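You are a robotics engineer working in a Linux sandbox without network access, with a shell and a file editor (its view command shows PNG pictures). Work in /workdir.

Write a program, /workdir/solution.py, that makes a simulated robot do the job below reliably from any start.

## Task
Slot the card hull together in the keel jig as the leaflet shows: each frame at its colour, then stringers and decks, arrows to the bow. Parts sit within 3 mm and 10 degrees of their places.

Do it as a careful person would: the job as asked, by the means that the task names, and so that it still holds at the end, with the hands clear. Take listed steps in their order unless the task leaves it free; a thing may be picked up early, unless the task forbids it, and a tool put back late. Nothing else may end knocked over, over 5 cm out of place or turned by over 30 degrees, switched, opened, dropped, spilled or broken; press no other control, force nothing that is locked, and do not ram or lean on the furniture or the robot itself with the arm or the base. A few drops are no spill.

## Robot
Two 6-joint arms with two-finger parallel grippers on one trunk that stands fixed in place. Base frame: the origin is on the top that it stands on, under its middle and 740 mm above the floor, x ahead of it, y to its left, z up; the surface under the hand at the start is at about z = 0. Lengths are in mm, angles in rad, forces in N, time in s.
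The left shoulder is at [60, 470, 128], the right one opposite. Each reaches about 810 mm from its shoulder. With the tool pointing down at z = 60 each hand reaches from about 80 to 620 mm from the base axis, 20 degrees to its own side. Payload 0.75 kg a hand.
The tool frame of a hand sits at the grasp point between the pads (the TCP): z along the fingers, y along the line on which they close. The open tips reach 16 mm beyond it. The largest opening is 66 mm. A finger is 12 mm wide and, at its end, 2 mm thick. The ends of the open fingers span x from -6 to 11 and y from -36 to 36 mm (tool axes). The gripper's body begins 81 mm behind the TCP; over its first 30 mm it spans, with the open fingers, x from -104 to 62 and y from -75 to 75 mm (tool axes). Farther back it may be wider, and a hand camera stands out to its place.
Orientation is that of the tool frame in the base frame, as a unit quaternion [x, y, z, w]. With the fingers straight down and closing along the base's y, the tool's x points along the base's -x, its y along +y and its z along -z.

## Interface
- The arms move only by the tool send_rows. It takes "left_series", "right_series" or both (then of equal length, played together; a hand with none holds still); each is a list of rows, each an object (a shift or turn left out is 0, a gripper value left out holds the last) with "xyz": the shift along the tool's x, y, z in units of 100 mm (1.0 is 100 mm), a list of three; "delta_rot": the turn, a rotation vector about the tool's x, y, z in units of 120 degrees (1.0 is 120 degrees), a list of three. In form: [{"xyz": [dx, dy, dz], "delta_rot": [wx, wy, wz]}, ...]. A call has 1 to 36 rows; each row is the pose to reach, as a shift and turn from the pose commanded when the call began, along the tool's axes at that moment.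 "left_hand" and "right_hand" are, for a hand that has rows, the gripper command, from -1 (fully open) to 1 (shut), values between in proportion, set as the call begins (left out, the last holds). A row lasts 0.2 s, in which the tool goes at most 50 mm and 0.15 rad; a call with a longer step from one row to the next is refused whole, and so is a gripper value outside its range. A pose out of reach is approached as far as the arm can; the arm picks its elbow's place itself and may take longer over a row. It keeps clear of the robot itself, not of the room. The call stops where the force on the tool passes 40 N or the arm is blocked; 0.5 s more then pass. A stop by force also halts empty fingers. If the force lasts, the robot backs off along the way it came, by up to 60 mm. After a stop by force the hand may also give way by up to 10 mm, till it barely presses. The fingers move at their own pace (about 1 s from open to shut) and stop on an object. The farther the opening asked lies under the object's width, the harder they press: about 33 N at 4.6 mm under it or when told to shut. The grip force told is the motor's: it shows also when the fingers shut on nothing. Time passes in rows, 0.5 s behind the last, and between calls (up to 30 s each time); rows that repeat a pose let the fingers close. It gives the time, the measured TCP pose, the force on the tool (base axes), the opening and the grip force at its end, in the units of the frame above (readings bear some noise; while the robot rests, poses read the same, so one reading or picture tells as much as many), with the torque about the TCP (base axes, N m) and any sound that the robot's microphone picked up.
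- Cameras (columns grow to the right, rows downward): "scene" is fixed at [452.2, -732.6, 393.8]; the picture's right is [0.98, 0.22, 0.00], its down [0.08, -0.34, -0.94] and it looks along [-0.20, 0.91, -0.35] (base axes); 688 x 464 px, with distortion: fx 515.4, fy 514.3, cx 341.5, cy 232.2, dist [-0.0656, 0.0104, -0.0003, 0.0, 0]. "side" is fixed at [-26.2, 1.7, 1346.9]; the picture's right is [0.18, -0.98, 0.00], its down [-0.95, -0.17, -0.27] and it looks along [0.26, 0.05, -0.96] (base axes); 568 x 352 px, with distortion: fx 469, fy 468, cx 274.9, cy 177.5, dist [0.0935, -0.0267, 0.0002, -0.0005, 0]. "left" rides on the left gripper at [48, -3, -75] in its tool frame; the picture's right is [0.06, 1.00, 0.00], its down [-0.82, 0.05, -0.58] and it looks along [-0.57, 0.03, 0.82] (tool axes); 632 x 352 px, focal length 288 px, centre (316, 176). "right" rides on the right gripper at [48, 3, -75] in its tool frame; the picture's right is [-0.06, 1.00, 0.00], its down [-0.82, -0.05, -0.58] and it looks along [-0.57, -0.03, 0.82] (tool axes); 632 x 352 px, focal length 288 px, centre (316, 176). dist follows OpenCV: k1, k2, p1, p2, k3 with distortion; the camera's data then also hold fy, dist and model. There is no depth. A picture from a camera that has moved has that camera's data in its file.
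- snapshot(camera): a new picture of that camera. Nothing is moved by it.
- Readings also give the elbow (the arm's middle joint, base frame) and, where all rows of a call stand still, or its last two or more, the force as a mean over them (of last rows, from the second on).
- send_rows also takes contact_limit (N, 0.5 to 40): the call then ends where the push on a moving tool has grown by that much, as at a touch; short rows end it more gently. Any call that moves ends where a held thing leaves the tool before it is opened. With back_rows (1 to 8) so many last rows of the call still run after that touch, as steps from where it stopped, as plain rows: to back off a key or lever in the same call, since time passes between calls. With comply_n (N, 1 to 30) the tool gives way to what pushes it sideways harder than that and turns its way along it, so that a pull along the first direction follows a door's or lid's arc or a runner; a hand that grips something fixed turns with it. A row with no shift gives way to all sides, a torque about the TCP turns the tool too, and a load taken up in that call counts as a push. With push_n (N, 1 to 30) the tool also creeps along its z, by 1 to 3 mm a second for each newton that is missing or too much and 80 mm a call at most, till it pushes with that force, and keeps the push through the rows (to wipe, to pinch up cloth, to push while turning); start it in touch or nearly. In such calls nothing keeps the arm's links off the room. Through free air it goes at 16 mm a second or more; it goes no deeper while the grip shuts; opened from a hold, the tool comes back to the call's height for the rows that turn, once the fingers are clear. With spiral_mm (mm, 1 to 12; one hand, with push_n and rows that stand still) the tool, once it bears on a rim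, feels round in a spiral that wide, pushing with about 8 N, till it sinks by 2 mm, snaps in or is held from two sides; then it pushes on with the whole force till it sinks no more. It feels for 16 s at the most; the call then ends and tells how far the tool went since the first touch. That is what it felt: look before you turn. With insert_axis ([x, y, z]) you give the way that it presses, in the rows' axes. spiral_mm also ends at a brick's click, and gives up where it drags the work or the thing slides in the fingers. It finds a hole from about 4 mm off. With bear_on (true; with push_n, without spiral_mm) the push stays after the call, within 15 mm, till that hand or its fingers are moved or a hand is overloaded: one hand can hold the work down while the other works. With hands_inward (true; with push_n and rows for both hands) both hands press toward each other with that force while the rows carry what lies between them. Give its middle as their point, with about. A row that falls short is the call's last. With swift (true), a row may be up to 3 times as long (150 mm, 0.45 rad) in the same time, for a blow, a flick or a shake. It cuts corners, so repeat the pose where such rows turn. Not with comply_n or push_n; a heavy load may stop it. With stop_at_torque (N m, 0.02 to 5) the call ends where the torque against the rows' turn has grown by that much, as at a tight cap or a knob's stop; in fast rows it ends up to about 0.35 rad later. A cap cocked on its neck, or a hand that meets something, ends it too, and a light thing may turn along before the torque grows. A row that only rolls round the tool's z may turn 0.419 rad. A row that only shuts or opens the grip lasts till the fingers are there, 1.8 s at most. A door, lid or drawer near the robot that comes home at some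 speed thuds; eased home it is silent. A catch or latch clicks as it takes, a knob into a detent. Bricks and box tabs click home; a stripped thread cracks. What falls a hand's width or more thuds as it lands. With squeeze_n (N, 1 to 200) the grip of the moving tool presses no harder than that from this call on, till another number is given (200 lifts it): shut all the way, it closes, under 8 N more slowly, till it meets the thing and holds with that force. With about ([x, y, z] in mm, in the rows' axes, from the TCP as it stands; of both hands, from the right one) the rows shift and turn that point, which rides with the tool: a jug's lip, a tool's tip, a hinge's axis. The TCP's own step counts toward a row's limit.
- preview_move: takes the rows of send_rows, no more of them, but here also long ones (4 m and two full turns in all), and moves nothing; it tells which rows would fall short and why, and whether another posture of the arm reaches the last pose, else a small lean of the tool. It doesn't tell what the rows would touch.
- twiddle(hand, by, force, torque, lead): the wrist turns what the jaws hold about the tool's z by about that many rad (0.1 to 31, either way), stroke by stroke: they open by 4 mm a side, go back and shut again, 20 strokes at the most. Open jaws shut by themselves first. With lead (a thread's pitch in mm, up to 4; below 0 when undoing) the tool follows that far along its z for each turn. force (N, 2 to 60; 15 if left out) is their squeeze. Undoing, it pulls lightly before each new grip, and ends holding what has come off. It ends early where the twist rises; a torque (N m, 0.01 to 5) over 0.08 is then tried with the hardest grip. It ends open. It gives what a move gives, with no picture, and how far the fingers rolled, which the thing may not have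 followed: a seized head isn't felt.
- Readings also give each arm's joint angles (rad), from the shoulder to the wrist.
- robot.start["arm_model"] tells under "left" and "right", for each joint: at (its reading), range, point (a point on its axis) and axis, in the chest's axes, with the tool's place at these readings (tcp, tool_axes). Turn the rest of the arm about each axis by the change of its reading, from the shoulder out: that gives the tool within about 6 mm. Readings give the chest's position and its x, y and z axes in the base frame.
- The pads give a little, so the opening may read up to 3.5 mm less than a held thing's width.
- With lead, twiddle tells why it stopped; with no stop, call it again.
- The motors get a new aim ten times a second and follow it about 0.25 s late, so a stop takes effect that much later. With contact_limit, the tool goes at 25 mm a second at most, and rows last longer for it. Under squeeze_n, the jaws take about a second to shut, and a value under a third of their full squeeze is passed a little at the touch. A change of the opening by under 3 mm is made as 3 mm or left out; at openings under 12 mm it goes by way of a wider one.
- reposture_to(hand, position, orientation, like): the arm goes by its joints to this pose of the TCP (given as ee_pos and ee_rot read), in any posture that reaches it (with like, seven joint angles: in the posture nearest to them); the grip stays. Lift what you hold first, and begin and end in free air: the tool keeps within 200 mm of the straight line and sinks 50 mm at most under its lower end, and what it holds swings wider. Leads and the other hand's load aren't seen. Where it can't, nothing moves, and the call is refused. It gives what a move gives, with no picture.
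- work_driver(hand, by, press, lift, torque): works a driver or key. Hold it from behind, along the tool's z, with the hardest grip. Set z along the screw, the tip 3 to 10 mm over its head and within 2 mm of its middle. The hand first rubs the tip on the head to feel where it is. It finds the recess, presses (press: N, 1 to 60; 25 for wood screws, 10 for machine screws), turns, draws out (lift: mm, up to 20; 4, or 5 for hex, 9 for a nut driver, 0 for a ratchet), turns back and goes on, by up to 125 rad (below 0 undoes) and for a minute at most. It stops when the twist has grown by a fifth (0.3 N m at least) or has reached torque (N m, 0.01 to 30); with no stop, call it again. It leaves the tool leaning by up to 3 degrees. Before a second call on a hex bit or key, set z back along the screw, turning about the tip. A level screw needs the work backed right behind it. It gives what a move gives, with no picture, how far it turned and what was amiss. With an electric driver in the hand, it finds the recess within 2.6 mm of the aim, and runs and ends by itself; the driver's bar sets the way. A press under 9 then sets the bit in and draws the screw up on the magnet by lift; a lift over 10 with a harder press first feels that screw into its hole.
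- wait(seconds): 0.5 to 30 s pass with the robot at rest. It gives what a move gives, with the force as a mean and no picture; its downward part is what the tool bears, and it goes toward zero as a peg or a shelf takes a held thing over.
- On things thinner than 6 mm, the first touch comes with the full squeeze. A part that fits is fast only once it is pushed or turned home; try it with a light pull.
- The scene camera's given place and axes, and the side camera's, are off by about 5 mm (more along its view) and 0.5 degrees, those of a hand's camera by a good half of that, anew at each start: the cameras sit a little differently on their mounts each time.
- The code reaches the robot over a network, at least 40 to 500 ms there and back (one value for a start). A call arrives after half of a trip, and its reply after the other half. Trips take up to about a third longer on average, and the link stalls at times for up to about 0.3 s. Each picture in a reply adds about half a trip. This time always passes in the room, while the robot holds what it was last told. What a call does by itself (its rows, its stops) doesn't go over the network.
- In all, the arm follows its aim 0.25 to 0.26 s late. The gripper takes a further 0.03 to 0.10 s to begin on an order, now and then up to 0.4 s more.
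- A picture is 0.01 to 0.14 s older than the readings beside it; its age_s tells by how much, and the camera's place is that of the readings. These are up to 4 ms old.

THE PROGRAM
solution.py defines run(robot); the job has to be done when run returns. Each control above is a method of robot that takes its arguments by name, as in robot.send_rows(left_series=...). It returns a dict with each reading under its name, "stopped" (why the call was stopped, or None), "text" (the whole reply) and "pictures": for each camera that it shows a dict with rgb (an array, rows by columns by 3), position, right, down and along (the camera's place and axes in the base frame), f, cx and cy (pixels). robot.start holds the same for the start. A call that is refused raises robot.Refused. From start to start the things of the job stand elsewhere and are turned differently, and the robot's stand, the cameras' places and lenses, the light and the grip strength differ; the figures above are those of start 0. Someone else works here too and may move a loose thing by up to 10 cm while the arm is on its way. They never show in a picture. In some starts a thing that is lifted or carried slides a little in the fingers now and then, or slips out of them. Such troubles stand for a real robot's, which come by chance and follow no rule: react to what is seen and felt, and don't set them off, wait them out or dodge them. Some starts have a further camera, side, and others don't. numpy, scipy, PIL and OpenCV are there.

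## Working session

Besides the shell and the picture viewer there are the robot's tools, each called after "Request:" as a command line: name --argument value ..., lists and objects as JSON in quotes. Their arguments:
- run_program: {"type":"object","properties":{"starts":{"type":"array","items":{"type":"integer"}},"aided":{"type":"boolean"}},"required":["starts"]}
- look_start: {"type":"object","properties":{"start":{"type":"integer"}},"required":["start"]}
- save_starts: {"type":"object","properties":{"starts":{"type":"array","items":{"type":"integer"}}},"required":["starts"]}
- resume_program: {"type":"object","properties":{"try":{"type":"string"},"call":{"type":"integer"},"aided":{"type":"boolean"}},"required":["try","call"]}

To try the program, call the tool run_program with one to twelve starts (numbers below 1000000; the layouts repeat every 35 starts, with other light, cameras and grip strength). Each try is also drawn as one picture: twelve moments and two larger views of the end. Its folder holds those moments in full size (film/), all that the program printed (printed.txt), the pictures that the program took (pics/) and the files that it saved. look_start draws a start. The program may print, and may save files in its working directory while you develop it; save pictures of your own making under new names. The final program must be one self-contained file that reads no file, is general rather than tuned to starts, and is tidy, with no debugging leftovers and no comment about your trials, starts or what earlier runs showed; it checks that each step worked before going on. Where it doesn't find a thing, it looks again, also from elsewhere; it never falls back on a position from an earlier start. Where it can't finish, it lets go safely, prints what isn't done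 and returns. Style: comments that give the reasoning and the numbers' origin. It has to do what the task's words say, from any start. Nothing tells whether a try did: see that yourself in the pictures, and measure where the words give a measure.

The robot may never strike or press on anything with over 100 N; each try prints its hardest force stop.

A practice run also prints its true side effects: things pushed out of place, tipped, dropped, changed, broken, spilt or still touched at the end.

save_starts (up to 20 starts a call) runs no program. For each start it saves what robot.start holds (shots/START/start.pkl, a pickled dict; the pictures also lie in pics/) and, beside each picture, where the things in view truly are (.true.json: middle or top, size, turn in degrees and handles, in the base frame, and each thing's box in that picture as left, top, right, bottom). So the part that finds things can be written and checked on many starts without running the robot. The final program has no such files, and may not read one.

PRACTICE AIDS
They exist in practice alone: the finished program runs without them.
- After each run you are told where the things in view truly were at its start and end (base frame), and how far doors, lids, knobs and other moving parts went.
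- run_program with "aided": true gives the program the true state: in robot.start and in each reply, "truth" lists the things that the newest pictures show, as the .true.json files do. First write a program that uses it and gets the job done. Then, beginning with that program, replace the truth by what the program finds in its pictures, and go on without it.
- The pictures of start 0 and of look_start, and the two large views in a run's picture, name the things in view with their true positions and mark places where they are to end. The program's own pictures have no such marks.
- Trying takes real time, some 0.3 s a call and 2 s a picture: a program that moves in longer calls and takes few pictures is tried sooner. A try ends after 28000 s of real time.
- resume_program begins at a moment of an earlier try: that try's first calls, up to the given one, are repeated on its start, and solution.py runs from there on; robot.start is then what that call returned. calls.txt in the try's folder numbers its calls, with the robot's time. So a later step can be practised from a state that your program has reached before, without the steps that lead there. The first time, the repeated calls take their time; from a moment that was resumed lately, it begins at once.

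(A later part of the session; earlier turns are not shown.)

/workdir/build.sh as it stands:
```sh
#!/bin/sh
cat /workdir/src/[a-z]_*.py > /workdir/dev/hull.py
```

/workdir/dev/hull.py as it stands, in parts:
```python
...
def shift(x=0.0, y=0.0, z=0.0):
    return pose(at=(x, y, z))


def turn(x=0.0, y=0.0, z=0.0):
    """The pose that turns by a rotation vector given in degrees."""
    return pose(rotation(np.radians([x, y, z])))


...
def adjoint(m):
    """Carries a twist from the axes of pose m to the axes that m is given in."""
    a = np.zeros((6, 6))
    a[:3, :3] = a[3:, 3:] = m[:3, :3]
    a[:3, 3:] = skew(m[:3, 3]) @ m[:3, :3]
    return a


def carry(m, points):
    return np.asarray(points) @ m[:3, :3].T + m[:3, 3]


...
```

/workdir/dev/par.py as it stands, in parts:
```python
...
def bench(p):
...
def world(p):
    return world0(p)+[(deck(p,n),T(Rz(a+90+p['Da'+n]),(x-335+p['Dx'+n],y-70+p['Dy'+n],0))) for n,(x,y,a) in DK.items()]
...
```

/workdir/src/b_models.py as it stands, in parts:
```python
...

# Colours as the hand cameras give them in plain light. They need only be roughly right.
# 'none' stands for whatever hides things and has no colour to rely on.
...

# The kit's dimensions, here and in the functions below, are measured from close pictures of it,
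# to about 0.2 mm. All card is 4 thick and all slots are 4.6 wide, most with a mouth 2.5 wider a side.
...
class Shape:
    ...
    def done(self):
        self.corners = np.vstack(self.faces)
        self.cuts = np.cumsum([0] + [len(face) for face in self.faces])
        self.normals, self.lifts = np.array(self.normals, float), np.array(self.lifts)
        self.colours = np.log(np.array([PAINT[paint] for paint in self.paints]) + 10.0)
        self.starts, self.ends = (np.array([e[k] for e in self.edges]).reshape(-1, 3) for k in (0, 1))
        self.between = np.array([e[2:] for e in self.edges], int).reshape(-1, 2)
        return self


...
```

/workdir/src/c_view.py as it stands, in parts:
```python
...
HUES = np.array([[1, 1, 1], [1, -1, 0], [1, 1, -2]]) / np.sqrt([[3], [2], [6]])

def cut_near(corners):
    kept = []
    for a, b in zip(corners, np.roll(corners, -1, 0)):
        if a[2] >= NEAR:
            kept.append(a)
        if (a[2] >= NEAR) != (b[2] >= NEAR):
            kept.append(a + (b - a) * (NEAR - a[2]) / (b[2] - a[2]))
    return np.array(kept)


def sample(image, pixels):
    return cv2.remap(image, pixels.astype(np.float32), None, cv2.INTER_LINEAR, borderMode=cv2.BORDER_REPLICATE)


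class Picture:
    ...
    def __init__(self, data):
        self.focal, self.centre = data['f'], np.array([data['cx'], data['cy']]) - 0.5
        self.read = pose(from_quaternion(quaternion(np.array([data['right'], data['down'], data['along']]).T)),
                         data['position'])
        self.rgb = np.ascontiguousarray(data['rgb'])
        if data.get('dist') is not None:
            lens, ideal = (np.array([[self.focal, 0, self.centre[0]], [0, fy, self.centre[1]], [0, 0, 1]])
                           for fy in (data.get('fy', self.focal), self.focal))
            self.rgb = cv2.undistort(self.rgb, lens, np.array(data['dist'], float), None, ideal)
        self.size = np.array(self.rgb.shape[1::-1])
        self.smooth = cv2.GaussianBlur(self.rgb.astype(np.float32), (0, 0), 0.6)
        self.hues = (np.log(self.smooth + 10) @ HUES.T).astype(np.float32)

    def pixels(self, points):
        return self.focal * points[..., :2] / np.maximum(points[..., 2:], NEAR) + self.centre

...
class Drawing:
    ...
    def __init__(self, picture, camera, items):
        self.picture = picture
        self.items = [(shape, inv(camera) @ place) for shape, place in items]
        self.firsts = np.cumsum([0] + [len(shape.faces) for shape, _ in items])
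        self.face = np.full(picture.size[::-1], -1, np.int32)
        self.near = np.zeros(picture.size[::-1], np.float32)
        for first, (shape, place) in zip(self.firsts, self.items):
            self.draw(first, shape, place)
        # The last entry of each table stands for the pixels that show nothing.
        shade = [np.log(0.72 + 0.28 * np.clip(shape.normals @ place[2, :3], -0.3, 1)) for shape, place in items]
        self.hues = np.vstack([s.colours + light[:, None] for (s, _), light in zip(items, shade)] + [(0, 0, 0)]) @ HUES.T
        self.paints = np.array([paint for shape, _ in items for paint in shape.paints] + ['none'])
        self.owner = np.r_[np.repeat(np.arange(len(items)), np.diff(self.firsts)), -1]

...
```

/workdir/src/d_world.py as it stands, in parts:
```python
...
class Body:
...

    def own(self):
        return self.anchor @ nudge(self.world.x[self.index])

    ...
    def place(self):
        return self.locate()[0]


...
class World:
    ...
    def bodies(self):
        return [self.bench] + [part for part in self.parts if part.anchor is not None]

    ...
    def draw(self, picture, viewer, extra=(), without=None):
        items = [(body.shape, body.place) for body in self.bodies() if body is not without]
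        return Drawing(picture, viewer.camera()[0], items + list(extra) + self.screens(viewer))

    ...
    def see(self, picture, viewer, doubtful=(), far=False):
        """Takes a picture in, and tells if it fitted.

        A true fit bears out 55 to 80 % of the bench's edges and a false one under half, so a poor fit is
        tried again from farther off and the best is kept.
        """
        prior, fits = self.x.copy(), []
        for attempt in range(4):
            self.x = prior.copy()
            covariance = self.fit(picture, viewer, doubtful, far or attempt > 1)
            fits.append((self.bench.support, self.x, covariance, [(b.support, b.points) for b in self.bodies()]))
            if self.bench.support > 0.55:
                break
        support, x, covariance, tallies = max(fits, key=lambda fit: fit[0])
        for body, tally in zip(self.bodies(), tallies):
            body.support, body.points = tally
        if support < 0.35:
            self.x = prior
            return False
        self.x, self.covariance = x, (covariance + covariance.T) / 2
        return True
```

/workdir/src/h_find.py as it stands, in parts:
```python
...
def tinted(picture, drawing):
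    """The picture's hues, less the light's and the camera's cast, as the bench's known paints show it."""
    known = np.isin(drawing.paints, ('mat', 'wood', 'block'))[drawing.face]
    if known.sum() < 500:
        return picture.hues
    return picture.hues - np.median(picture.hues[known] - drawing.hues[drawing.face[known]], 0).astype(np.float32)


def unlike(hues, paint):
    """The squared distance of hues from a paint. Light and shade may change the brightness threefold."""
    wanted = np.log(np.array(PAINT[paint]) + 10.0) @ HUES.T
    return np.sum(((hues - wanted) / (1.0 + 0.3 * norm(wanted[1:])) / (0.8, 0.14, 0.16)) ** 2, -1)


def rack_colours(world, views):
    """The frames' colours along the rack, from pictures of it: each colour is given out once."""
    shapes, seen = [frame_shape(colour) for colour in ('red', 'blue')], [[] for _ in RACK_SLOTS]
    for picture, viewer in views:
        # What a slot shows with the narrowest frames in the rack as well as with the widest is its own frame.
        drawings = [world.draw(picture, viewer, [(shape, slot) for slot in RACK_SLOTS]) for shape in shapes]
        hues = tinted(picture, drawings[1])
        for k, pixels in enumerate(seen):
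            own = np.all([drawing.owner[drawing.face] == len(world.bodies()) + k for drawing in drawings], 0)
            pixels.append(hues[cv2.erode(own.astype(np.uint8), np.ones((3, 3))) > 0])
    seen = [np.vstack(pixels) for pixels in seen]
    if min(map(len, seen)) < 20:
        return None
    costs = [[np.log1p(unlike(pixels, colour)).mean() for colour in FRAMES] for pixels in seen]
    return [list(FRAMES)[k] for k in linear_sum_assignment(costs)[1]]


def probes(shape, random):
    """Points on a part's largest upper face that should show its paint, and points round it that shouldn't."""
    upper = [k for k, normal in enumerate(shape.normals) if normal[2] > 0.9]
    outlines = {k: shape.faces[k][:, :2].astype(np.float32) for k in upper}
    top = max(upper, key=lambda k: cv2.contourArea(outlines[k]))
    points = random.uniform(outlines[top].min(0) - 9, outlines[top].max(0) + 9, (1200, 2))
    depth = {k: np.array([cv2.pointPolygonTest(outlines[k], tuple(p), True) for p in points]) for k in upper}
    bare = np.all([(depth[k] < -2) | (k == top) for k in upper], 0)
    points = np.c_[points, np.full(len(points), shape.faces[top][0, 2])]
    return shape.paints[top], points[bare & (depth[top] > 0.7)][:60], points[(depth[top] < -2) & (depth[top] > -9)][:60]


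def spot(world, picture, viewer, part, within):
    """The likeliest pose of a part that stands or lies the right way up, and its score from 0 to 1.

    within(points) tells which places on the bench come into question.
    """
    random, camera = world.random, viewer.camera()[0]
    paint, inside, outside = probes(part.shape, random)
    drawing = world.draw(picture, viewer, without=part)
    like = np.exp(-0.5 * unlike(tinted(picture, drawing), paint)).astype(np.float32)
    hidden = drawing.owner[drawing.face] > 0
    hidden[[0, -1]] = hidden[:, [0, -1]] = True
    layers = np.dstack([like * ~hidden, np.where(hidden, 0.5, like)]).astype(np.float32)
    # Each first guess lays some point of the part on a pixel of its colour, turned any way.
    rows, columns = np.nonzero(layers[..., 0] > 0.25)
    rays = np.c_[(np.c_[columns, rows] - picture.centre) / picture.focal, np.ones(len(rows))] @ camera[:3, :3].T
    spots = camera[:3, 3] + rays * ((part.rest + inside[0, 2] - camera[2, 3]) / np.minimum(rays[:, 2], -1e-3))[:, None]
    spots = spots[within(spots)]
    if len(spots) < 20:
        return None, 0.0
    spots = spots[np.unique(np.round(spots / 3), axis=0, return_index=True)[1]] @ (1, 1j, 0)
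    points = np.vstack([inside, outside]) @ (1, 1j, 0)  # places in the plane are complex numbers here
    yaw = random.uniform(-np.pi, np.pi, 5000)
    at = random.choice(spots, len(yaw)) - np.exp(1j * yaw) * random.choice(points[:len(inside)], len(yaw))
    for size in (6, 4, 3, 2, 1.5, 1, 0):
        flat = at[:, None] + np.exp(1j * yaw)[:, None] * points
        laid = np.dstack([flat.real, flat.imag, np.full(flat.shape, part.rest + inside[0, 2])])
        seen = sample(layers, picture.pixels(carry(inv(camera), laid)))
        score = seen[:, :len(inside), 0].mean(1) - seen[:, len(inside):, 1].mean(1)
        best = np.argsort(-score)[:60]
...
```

```bash
cd /workdir; python3 - <<'E'
p='src/b_models.py'; s=open(p).read()
a=s.index("# Colours as the hand"); b=s.index("# The kit's dimensions")
s=s[:a]+'''# Colours as the cameras give them on faces that look up; upright faces are about half as bright.
# 'none' stands for whatever hides things and has no colour to rely on.
PAINT = dict(none=(128, 128, 128), table=(235, 205, 150), mat=(65, 113, 80), wood=(190, 152, 90),
             block=(200, 165, 100), card=(175, 150, 92), flute=(148, 137, 100), grey=(180, 188, 154),
             steel=(220, 220, 190), red=(220, 52, 38), orange=(222, 102, 26), yellow=(235, 180, 28),
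             green=(26, 120, 75), teal=(50, 170, 150), blue=(57, 117, 205), purple=(110, 65, 125),
             pink=(238, 130, 130), black=(46, 45, 37), white=(225, 235, 208), lawn=(44, 170, 112),
             slate=(155, 163, 146), ink=(30, 30, 30))

'''+s[b:]
s=s.replace("self.colours = np.log(np.array([PAINT[paint] for paint in self.paints]) + 10.0)","self.colours = np.array([PAINT[paint] for paint in self.paints], float)")
open(p,'w').write(s)
p='src/c_view.py'; s=open(p).read()
s=s.replace('''def cut_near(''','''def hues_of(rgb):
    return (np.log(np.add(rgb, 10.0)) @ HUES.T).astype(np.float32)


def cut_near(''')
s=s.replace("self.hues = (np.log(self.smooth + 10) @ HUES.T).astype(np.float32)","self.hues = hues_of(self.smooth)")
a=s.index("        shade = [np.log"); b=s.index("        self.paints = np.array([paint for")
s=s[:a]+'''        lit = [shape.colours * (0.6 + 0.4 * np.clip(shape.normals @ place[2, :3], -0.3, 1))[:, None] for shape, place in items]
        self.hues = hues_of(np.vstack(lit + [(0, 0, 0)]))
'''+s[b:]
open(p,'w').write(s)
p='src/h_find.py'; s=open(p).read()
a=s.index("def unlike("); b=s.index("def rack_colours")
s=s[:a]+'''def unlike(hues, paint, shades=(1, 0.7)):
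    """The squared distance of hues from a paint in the likeliest shade. Strong colours scatter more."""
    wanted = hues_of(np.outer(shades, PAINT[paint]))
    scatter = np.r_[0.45, np.full(2, 0.06 + 0.11 * norm(wanted[0, 1:]))].astype(np.float32)
    return np.min([np.sum(((hues - shaded) / scatter) ** 2, -1) for shaded in wanted], 0)


'''+s[b:]
s=s.replace("unlike(pixels, colour))","unlike(pixels, colour, (1, 0.7, 0.5, 0.35)))")
s=s.replace("('mat', 'wood', 'block')","('mat', 'wood')")
a=s.index("def probes(")
s=s[:a]+'''def probes(shape, random):
    """Points on a part's upper faces with the paint that each should show, and points round the part.

    Each paint gets as many points as it has area, within 12 to 60, so that a knob counts too.
    """
    upper = [k for k, normal in enumerate(shape.normals) if normal[2] > 0.9]
    flat = random.uniform(shape.corners[:, :2].min(0) - 9, shape.corners[:, :2].max(0) + 9, (1500, 2))
    depth = np.array([[cv2.pointPolygonTest(shape.faces[k][:, :2].astype(np.float32), tuple(p), True) for p in flat]
                      for k in upper])
    on = {}
    for i, k in enumerate(upper):
        if shape.paints[k] not in ('none', 'ink'):
            bare = flat[(depth[i] > 0.7) & (depth[i + 1:] < -2).all(0)]
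            on[shape.paints[k]] = np.insert(bare[:max(12, min(60, len(bare) // 10))], 2, shape.faces[k][0, 2], 1)
    return on, np.insert(flat[(depth[0] < -2) & (depth[0] > -9)][:60], 2, shape.faces[upper[0]][0, 2], 1)


def spot(world, picture, viewer, part, within):
    """The likeliest pose of a part that stands or lies the right way up, and its score from 0 to 1.

    within(points) tells which places on the bench come into question.
    """
    random, camera = world.random, viewer.camera()[0]
    on, around = probes(part.shape, random)
    drawing = world.draw(picture, viewer, without=part)
    hues, hidden = tinted(picture, drawing), drawing.owner[drawing.face] > 0
    hidden[[0, -1]] = hidden[:, [0, -1]] = True
    likes = [np.where(hidden, 0, np.exp(-0.25 * unlike(hues, paint))).astype(np.float32) for paint in on]
    # The main paint must not go on round the part; where that can't be seen, it counts half.
    tests = list(zip(likes, on.values())) + [(np.where(hidden, 0.5, 1 - likes[0]).astype(np.float32), around)]
    inside = tests[0][1]
    rows, columns = np.nonzero(likes[0] > 0.4)
    rays = np.c_[(np.c_[columns, rows] - picture.centre) / picture.focal, np.ones(len(rows))] @ camera[:3, :3].T
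    spots = camera[:3, 3] + rays * ((part.rest + inside[0, 2] - camera[2, 3]) / np.minimum(rays[:, 2], -1e-3))[:, None]
    spots = np.unique(np.round(spots[within(spots)] / 3), axis=0) @ (3, 3j, 0)  # the plane as complex numbers
    if len(spots) < 20:
        return None, 0.0

    def share(layer, points):
        flat = at[:, None] + np.exp(1j * yaw)[:, None] * (points @ (1, 1j, 0))
        laid = np.dstack([flat.real, flat.imag, np.broadcast_to(part.rest + points[:, 2], flat.shape)])
        return sample(layer, picture.pixels(carry(inv(camera), laid))).mean(1)

    # Each first guess lays some point of the part on a pixel of its paint, turned any way. The best breed.
    yaw = random.uniform(-np.pi, np.pi, 6000)
    at = random.choice(spots, len(yaw)) - np.exp(1j * yaw) * random.choice(inside @ (1, 1j, 0), len(yaw))
    for size in (8, 6, 4, 3, 2, 1.5, 1, 0):
        shares = [share(*test) for test in tests]
        score = (shares[0] + shares[-1] - 1) * (0.5 + 0.5 * shares[-2])
        best = np.tile(np.argsort(-score)[:80], 12)
        noise = random.normal(size=(3, len(best))) * size * (np.arange(len(best)) >= 80)
        at, yaw = at[best] + noise[0] + 1j * noise[1], yaw[best] + noise[2] / np.abs(inside[:, :2]).max()
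    return shift(at[0].real, at[0].imag, part.rest) @ turn(z=np.degrees(yaw[0])), score.max()
'''
open(p,'w').write(s)
p='src/d_world.py'; s=open(p).read()
s=s.replace('''            fits.append((self.bench.support, self.x, covariance, [(b.support, b.points) for b in self.bodies()]))
            if self.bench.support > 0.55:
                break''','''            support = self.bench.support if self.bench.points > 60 or attempt else 1.0  # too few to judge by
            fits.append((support, self.x, covariance, [(b.support, b.points) for b in self.bodies()]))
            if support > 0.55:
                break''')
s=s.replace('''    def own(self):''','''    def loosen(self, doubt, about=(0, 0, 0)):
        """Allows that it has shifted, or turned about one of its points, since it was last seen."""
        spreading = adjoint(shift(*about)) * doubt
        self.world.covariance[np.ix_(self.index, self.index)] += spreading @ spreading.T

    def own(self):''')
open(p,'w').write(s)
E
./build.sh; cd dev; (python3 t4.py 0 18 > /tmp/a.txt & python3 t4.py 18 35 > /tmp/b.txt; wait); cat /tmp/a.txt /tmp/b.txt | sed 's/np.float64//g' | awk '/True|\[/{print} /fore|stern|bow|middle/{print}' | head -100; grep -c True /tmp/a.txt /tmp/b.txt
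```

```text
0 [(0.71), (0.67), (0.69)] True
   bow        0.85     1    -1     1     0.02    -8    57    80     0.67    -1     2     2   0.14
   fore       0.42  -280  -101  -168 !   0.29    -4    -1  -178     0.11   -72  -705   -12   0.19
   middle     0.47    -2    -7   -89    -                          -                         0.08
   stern      0.42     2    -8     4     0.24   277    92    24     0.08   252  -663   -30   0.17
1 [(0.69), (0.66), (0.74)] True
   bow        0.64    -2    -0    -1    -                           0.22   -37   -11   111   0.14
   fore       0.44  -234   -50   -56 !   0.58     1     1     2     0.36    31  -756   -56 ! 0.16
   middle     0.63    -1    -3    -2     0.02   313   244   137    -                         0.08
   stern      0.44    -3   -13    96     0.31   222    49  -110 !   0.22   240  -667  -129   0.16
2 [(0.66), (0.61), (0.67)] True
   bow        0.73    -0    -2    -1    -                           0.49     1     0    -4   0.23
   fore       0.51  -298  -114   -86 !   0.10   -59   -10   135     0.20   -67  -854    17   0.17
   middle     0.59     1    -6     0    -                          -                         0.08
   stern      0.62     0    -3    -2     0.14   283  -145    81     0.13   212  -724   126   0.16
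3 [(0.72), (0.67), (0.68)] True
   bow        0.55    -2    -2     3    -                           0.82    -1     0    -0   0.14
   fore       0.57  -260   -27  -137 !   0.55     0    -1     1     0.18   157  -466    17   0.16
   middle     0.57     1    -3   173     0.03   178   559   -36    -                         0.07
   stern      0.60     2    -5    -6     0.37   239    24   135 !   0.16   464  -492    22   0.26
4 [(0.7), (0.67), (0.67)] True
   bow        0.74     0    -2    -1    -                           0.09   -26    46  -173   0.13
   fore       0.55  -214    -7    78 !   0.33    -2    -2     1     0.24   213  -432   -70   0.21
   middle     0.66     2    -3     5    -                          -                         0.08
   stern      0.70    -1    -2     2     0.22   165    -0    35     0.11   272  -357    21   0.18
5 [(0.71), (0.66), (0.65)] True
   bow        0.66    -1    -1     3    -                           0.72     1     1     0   0.15
   fore       0.51  -236  -143   -58 !   0.17    -5   -27  -176     0.18   182  -568    14   0.17
   middle     0.66     2    -2    -4    -                          -                         0.1
   stern      0.61    -0     1     5     0.12   437  -138   128     0.16   211  -686  -101   0.18
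6 [(0.68), (0.7), (0.7)] True
   bow        0.77    -1    -1    -0    -                           0.73    -1     1     3   0.15
   fore       0.50  -163   -30    37 !   0.55     1    -2    -0     0.19   257  -511   -89   0.17
   middle     0.64     0    -2  -177    -                          -                         0.11
   stern      0.54    -2    -9    11     0.42   173    11   132 !   0.14   379  -486    30   0.17
7 [(0.71), (0.66), (0.72)] True
   bow        0.70    -1    -1     0    -                           0.60     2    -2     1   0.21
   fore       0.57  -180    20  -112 !   0.64     2    -1     0     0.26    16  -834    18 ! 0.16
   middle     0.67     1    -2  -176     0.03   263   345   101    -                         0.08
   stern      0.61     3    -3    -8     0.28   176    -4   133 !   0.18   189  -820   -27   0.16
8 [(0.65), (0.7), (0.67)] True
   bow        0.74    -1    -0     1    -                           0.88    -0    -1     1   0.15
   fore       0.56  -250  -170    71 !   0.73    -0     0    -2     0.16   239  -552    25   0.16
   middle     0.57    -1    -3  -178    -                          -                         0.11
   stern      0.58     7    -4   -14     0.38   251   152   106 !   0.10   252  -692  -177   0.16
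9 [(0.69), (0.64), (0.68)] True
   bow        0.14   -21    -5   -18    -                           0.69    -0    -2    -0   0.15
   fore       0.50    -3    -6    -1     0.22   316  -151   -62     0.19   275  -518   -69   0.16
   middle     0.57    -2    -2  -180     0.03   244   469   -61    -                         0.07
   stern      0.43   149    42   -12 !   0.15   453   -92    23     0.18   429  -449   -70   0.16
10 [(0.71), (0.65), (0.7)] True
   bow        0.59    -2    -1    -0     0.02   274   368   124     0.21    18   -39  -108   0.13
   fore       0.41    -3     4    -3     0.66    -1    -1    -1     0.18   229  -508    49   0.19
   middle     0.55    -3    -2   179    -                          -                         0.09
   stern      0.47   -16     3   -98     0.32   259    53   149 !   0.15   487  -450   -69   0.14
11 [(0.68), (0.71), (0.67)] True
   bow        0.66     2    -1    -1     0.40    -1     0    -0     0.79     1     2     0   0.13
   fore       0.47  -182    -9   -34 !   0.42    -2     1    -1     0.31    21  -769   105 ! 0.35
   middle     0.72    -1    -3     1    -                          -                         0.08
   stern      0.55     1    -3    -3     0.30   172     7   -51 !   0.23   198  -749   149   0.17
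12 [(0.73), (0.65), (0.7)] True
   bow        0.70    -1    -3    -1    -                           0.21    46    11    -6   0.14
   fore       0.44  -281  -217   -40 !   0.19   293  -162   161     0.27    54  -810  -119 ! 0.2
   middle     0.60     1    -2    -4     0.01   302   459  -100    -                         0.07
   stern      0.52     1    -2     1     0.18   539    47   -17     0.20   338  -593   -45   0.17
13 [(0.7), (0.67), (0.67)] True
   bow        0.58     1    -2    -1    -                           0.02    53    74   -17   0.13
   fore       0.53  -162  -282    84 !   0.32     4     3    -6     0.29    95  -837   118 ! 0.15
   middle     0.68     1    -3   179    -                          -                         0.08
   stern      0.62    -1    -2    -2     0.21   169   273   -72     0.20   251  -545    41   0.16
14 [(0.69), (0.69), (0.7)] True
   bow        0.80    -1    -2     4    -                           0.78    -2    -1    -4   0.14
   fore       0.60    -0    -3  -176     0.24   -68    23   -68     0.29  -111  -801   -64 ! 0.16
   middle     0.76     1    -1    -1    -                          -                         0.08
   stern      0.58     1    -3     1     0.13   304  -173    28     0.20   241  -738   173   0.17
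15 [(0.73), (0.68), (0.71)] True
   bow        0.74    -2     0    -1    -                           0.14    30    47   -14   0.23
   fore       0.57    -1    -2     1     0.52     1     0     2     0.33    34  -820  -117 ! 0.17
   middle     0.66    -1     0     1    -                           0.18    18    -3  -110   0.16
   stern      0.49   226   121    18 !   0.31   226   126    17 !   0.21   265  -671  -115   0.15
16 [(0.7), (0.64), (0.71)] True
   bow        0.49     2    20  -152    -                           0.81     1     1     1   0.18
   fore       0.29    -0     3  -165     0.64    -1    -2     1     0.33   -23  -776   -20 ! 0.18
   middle     0.61     2    -1     2     0.03   266   438    62    -                         0.07
   stern      0.33   284    74    79 !   0.37   287    73    71 !   0.13   251  -655  -111   0.17
17 [(0.65), (0.68), (0.69)] True
   bow        0.34    -1    -2    -0    -                          -                         0.06
   fore       0.55    -4    -2     3     0.58    -4    -4   166     0.34   -60  -872   155 ! 0.17
   middle     0.53    -5    -6     1     0.01   263   359   -70    -                         0.07
   stern      0.54    -1    -3  -174     0.17   317   192   158     0.17   264  -728    42   0.15
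18 [(0.67), (0.71), (0.7)] True
   bow        0.50    -2    -1     2    -                           0.78    -1     0    -1   0.14
   fore       0.48    -4     1    -0     0.63    -1    -0    -1     0.15   197  -493    54   0.17
   middle     0.60    -3    -2   176    -                          -                         0.08
   stern      0.50   -13     2    70     0.26   232   -10   -63 !   0.17   192  -733   -76   0.21
19 [(0.7), (0.7), (0.7)] True
   bow        0.64    -1    -1    -0     0.00  -115   152   140     0.69    -2     0     0   0.14
   fore       0.44  -205    -9   123 !   0.24   179   -94   -86     0.09  -135  -664    -5   0.17
   middle     0.58     0    -4     1    -                          -                         0.08
   stern      0.54    -0    -3    -2     0.14   369   -84   150     0.11   123  -759   117   0.16
/tmp/a.txt:18
/tmp/b.txt:17
```

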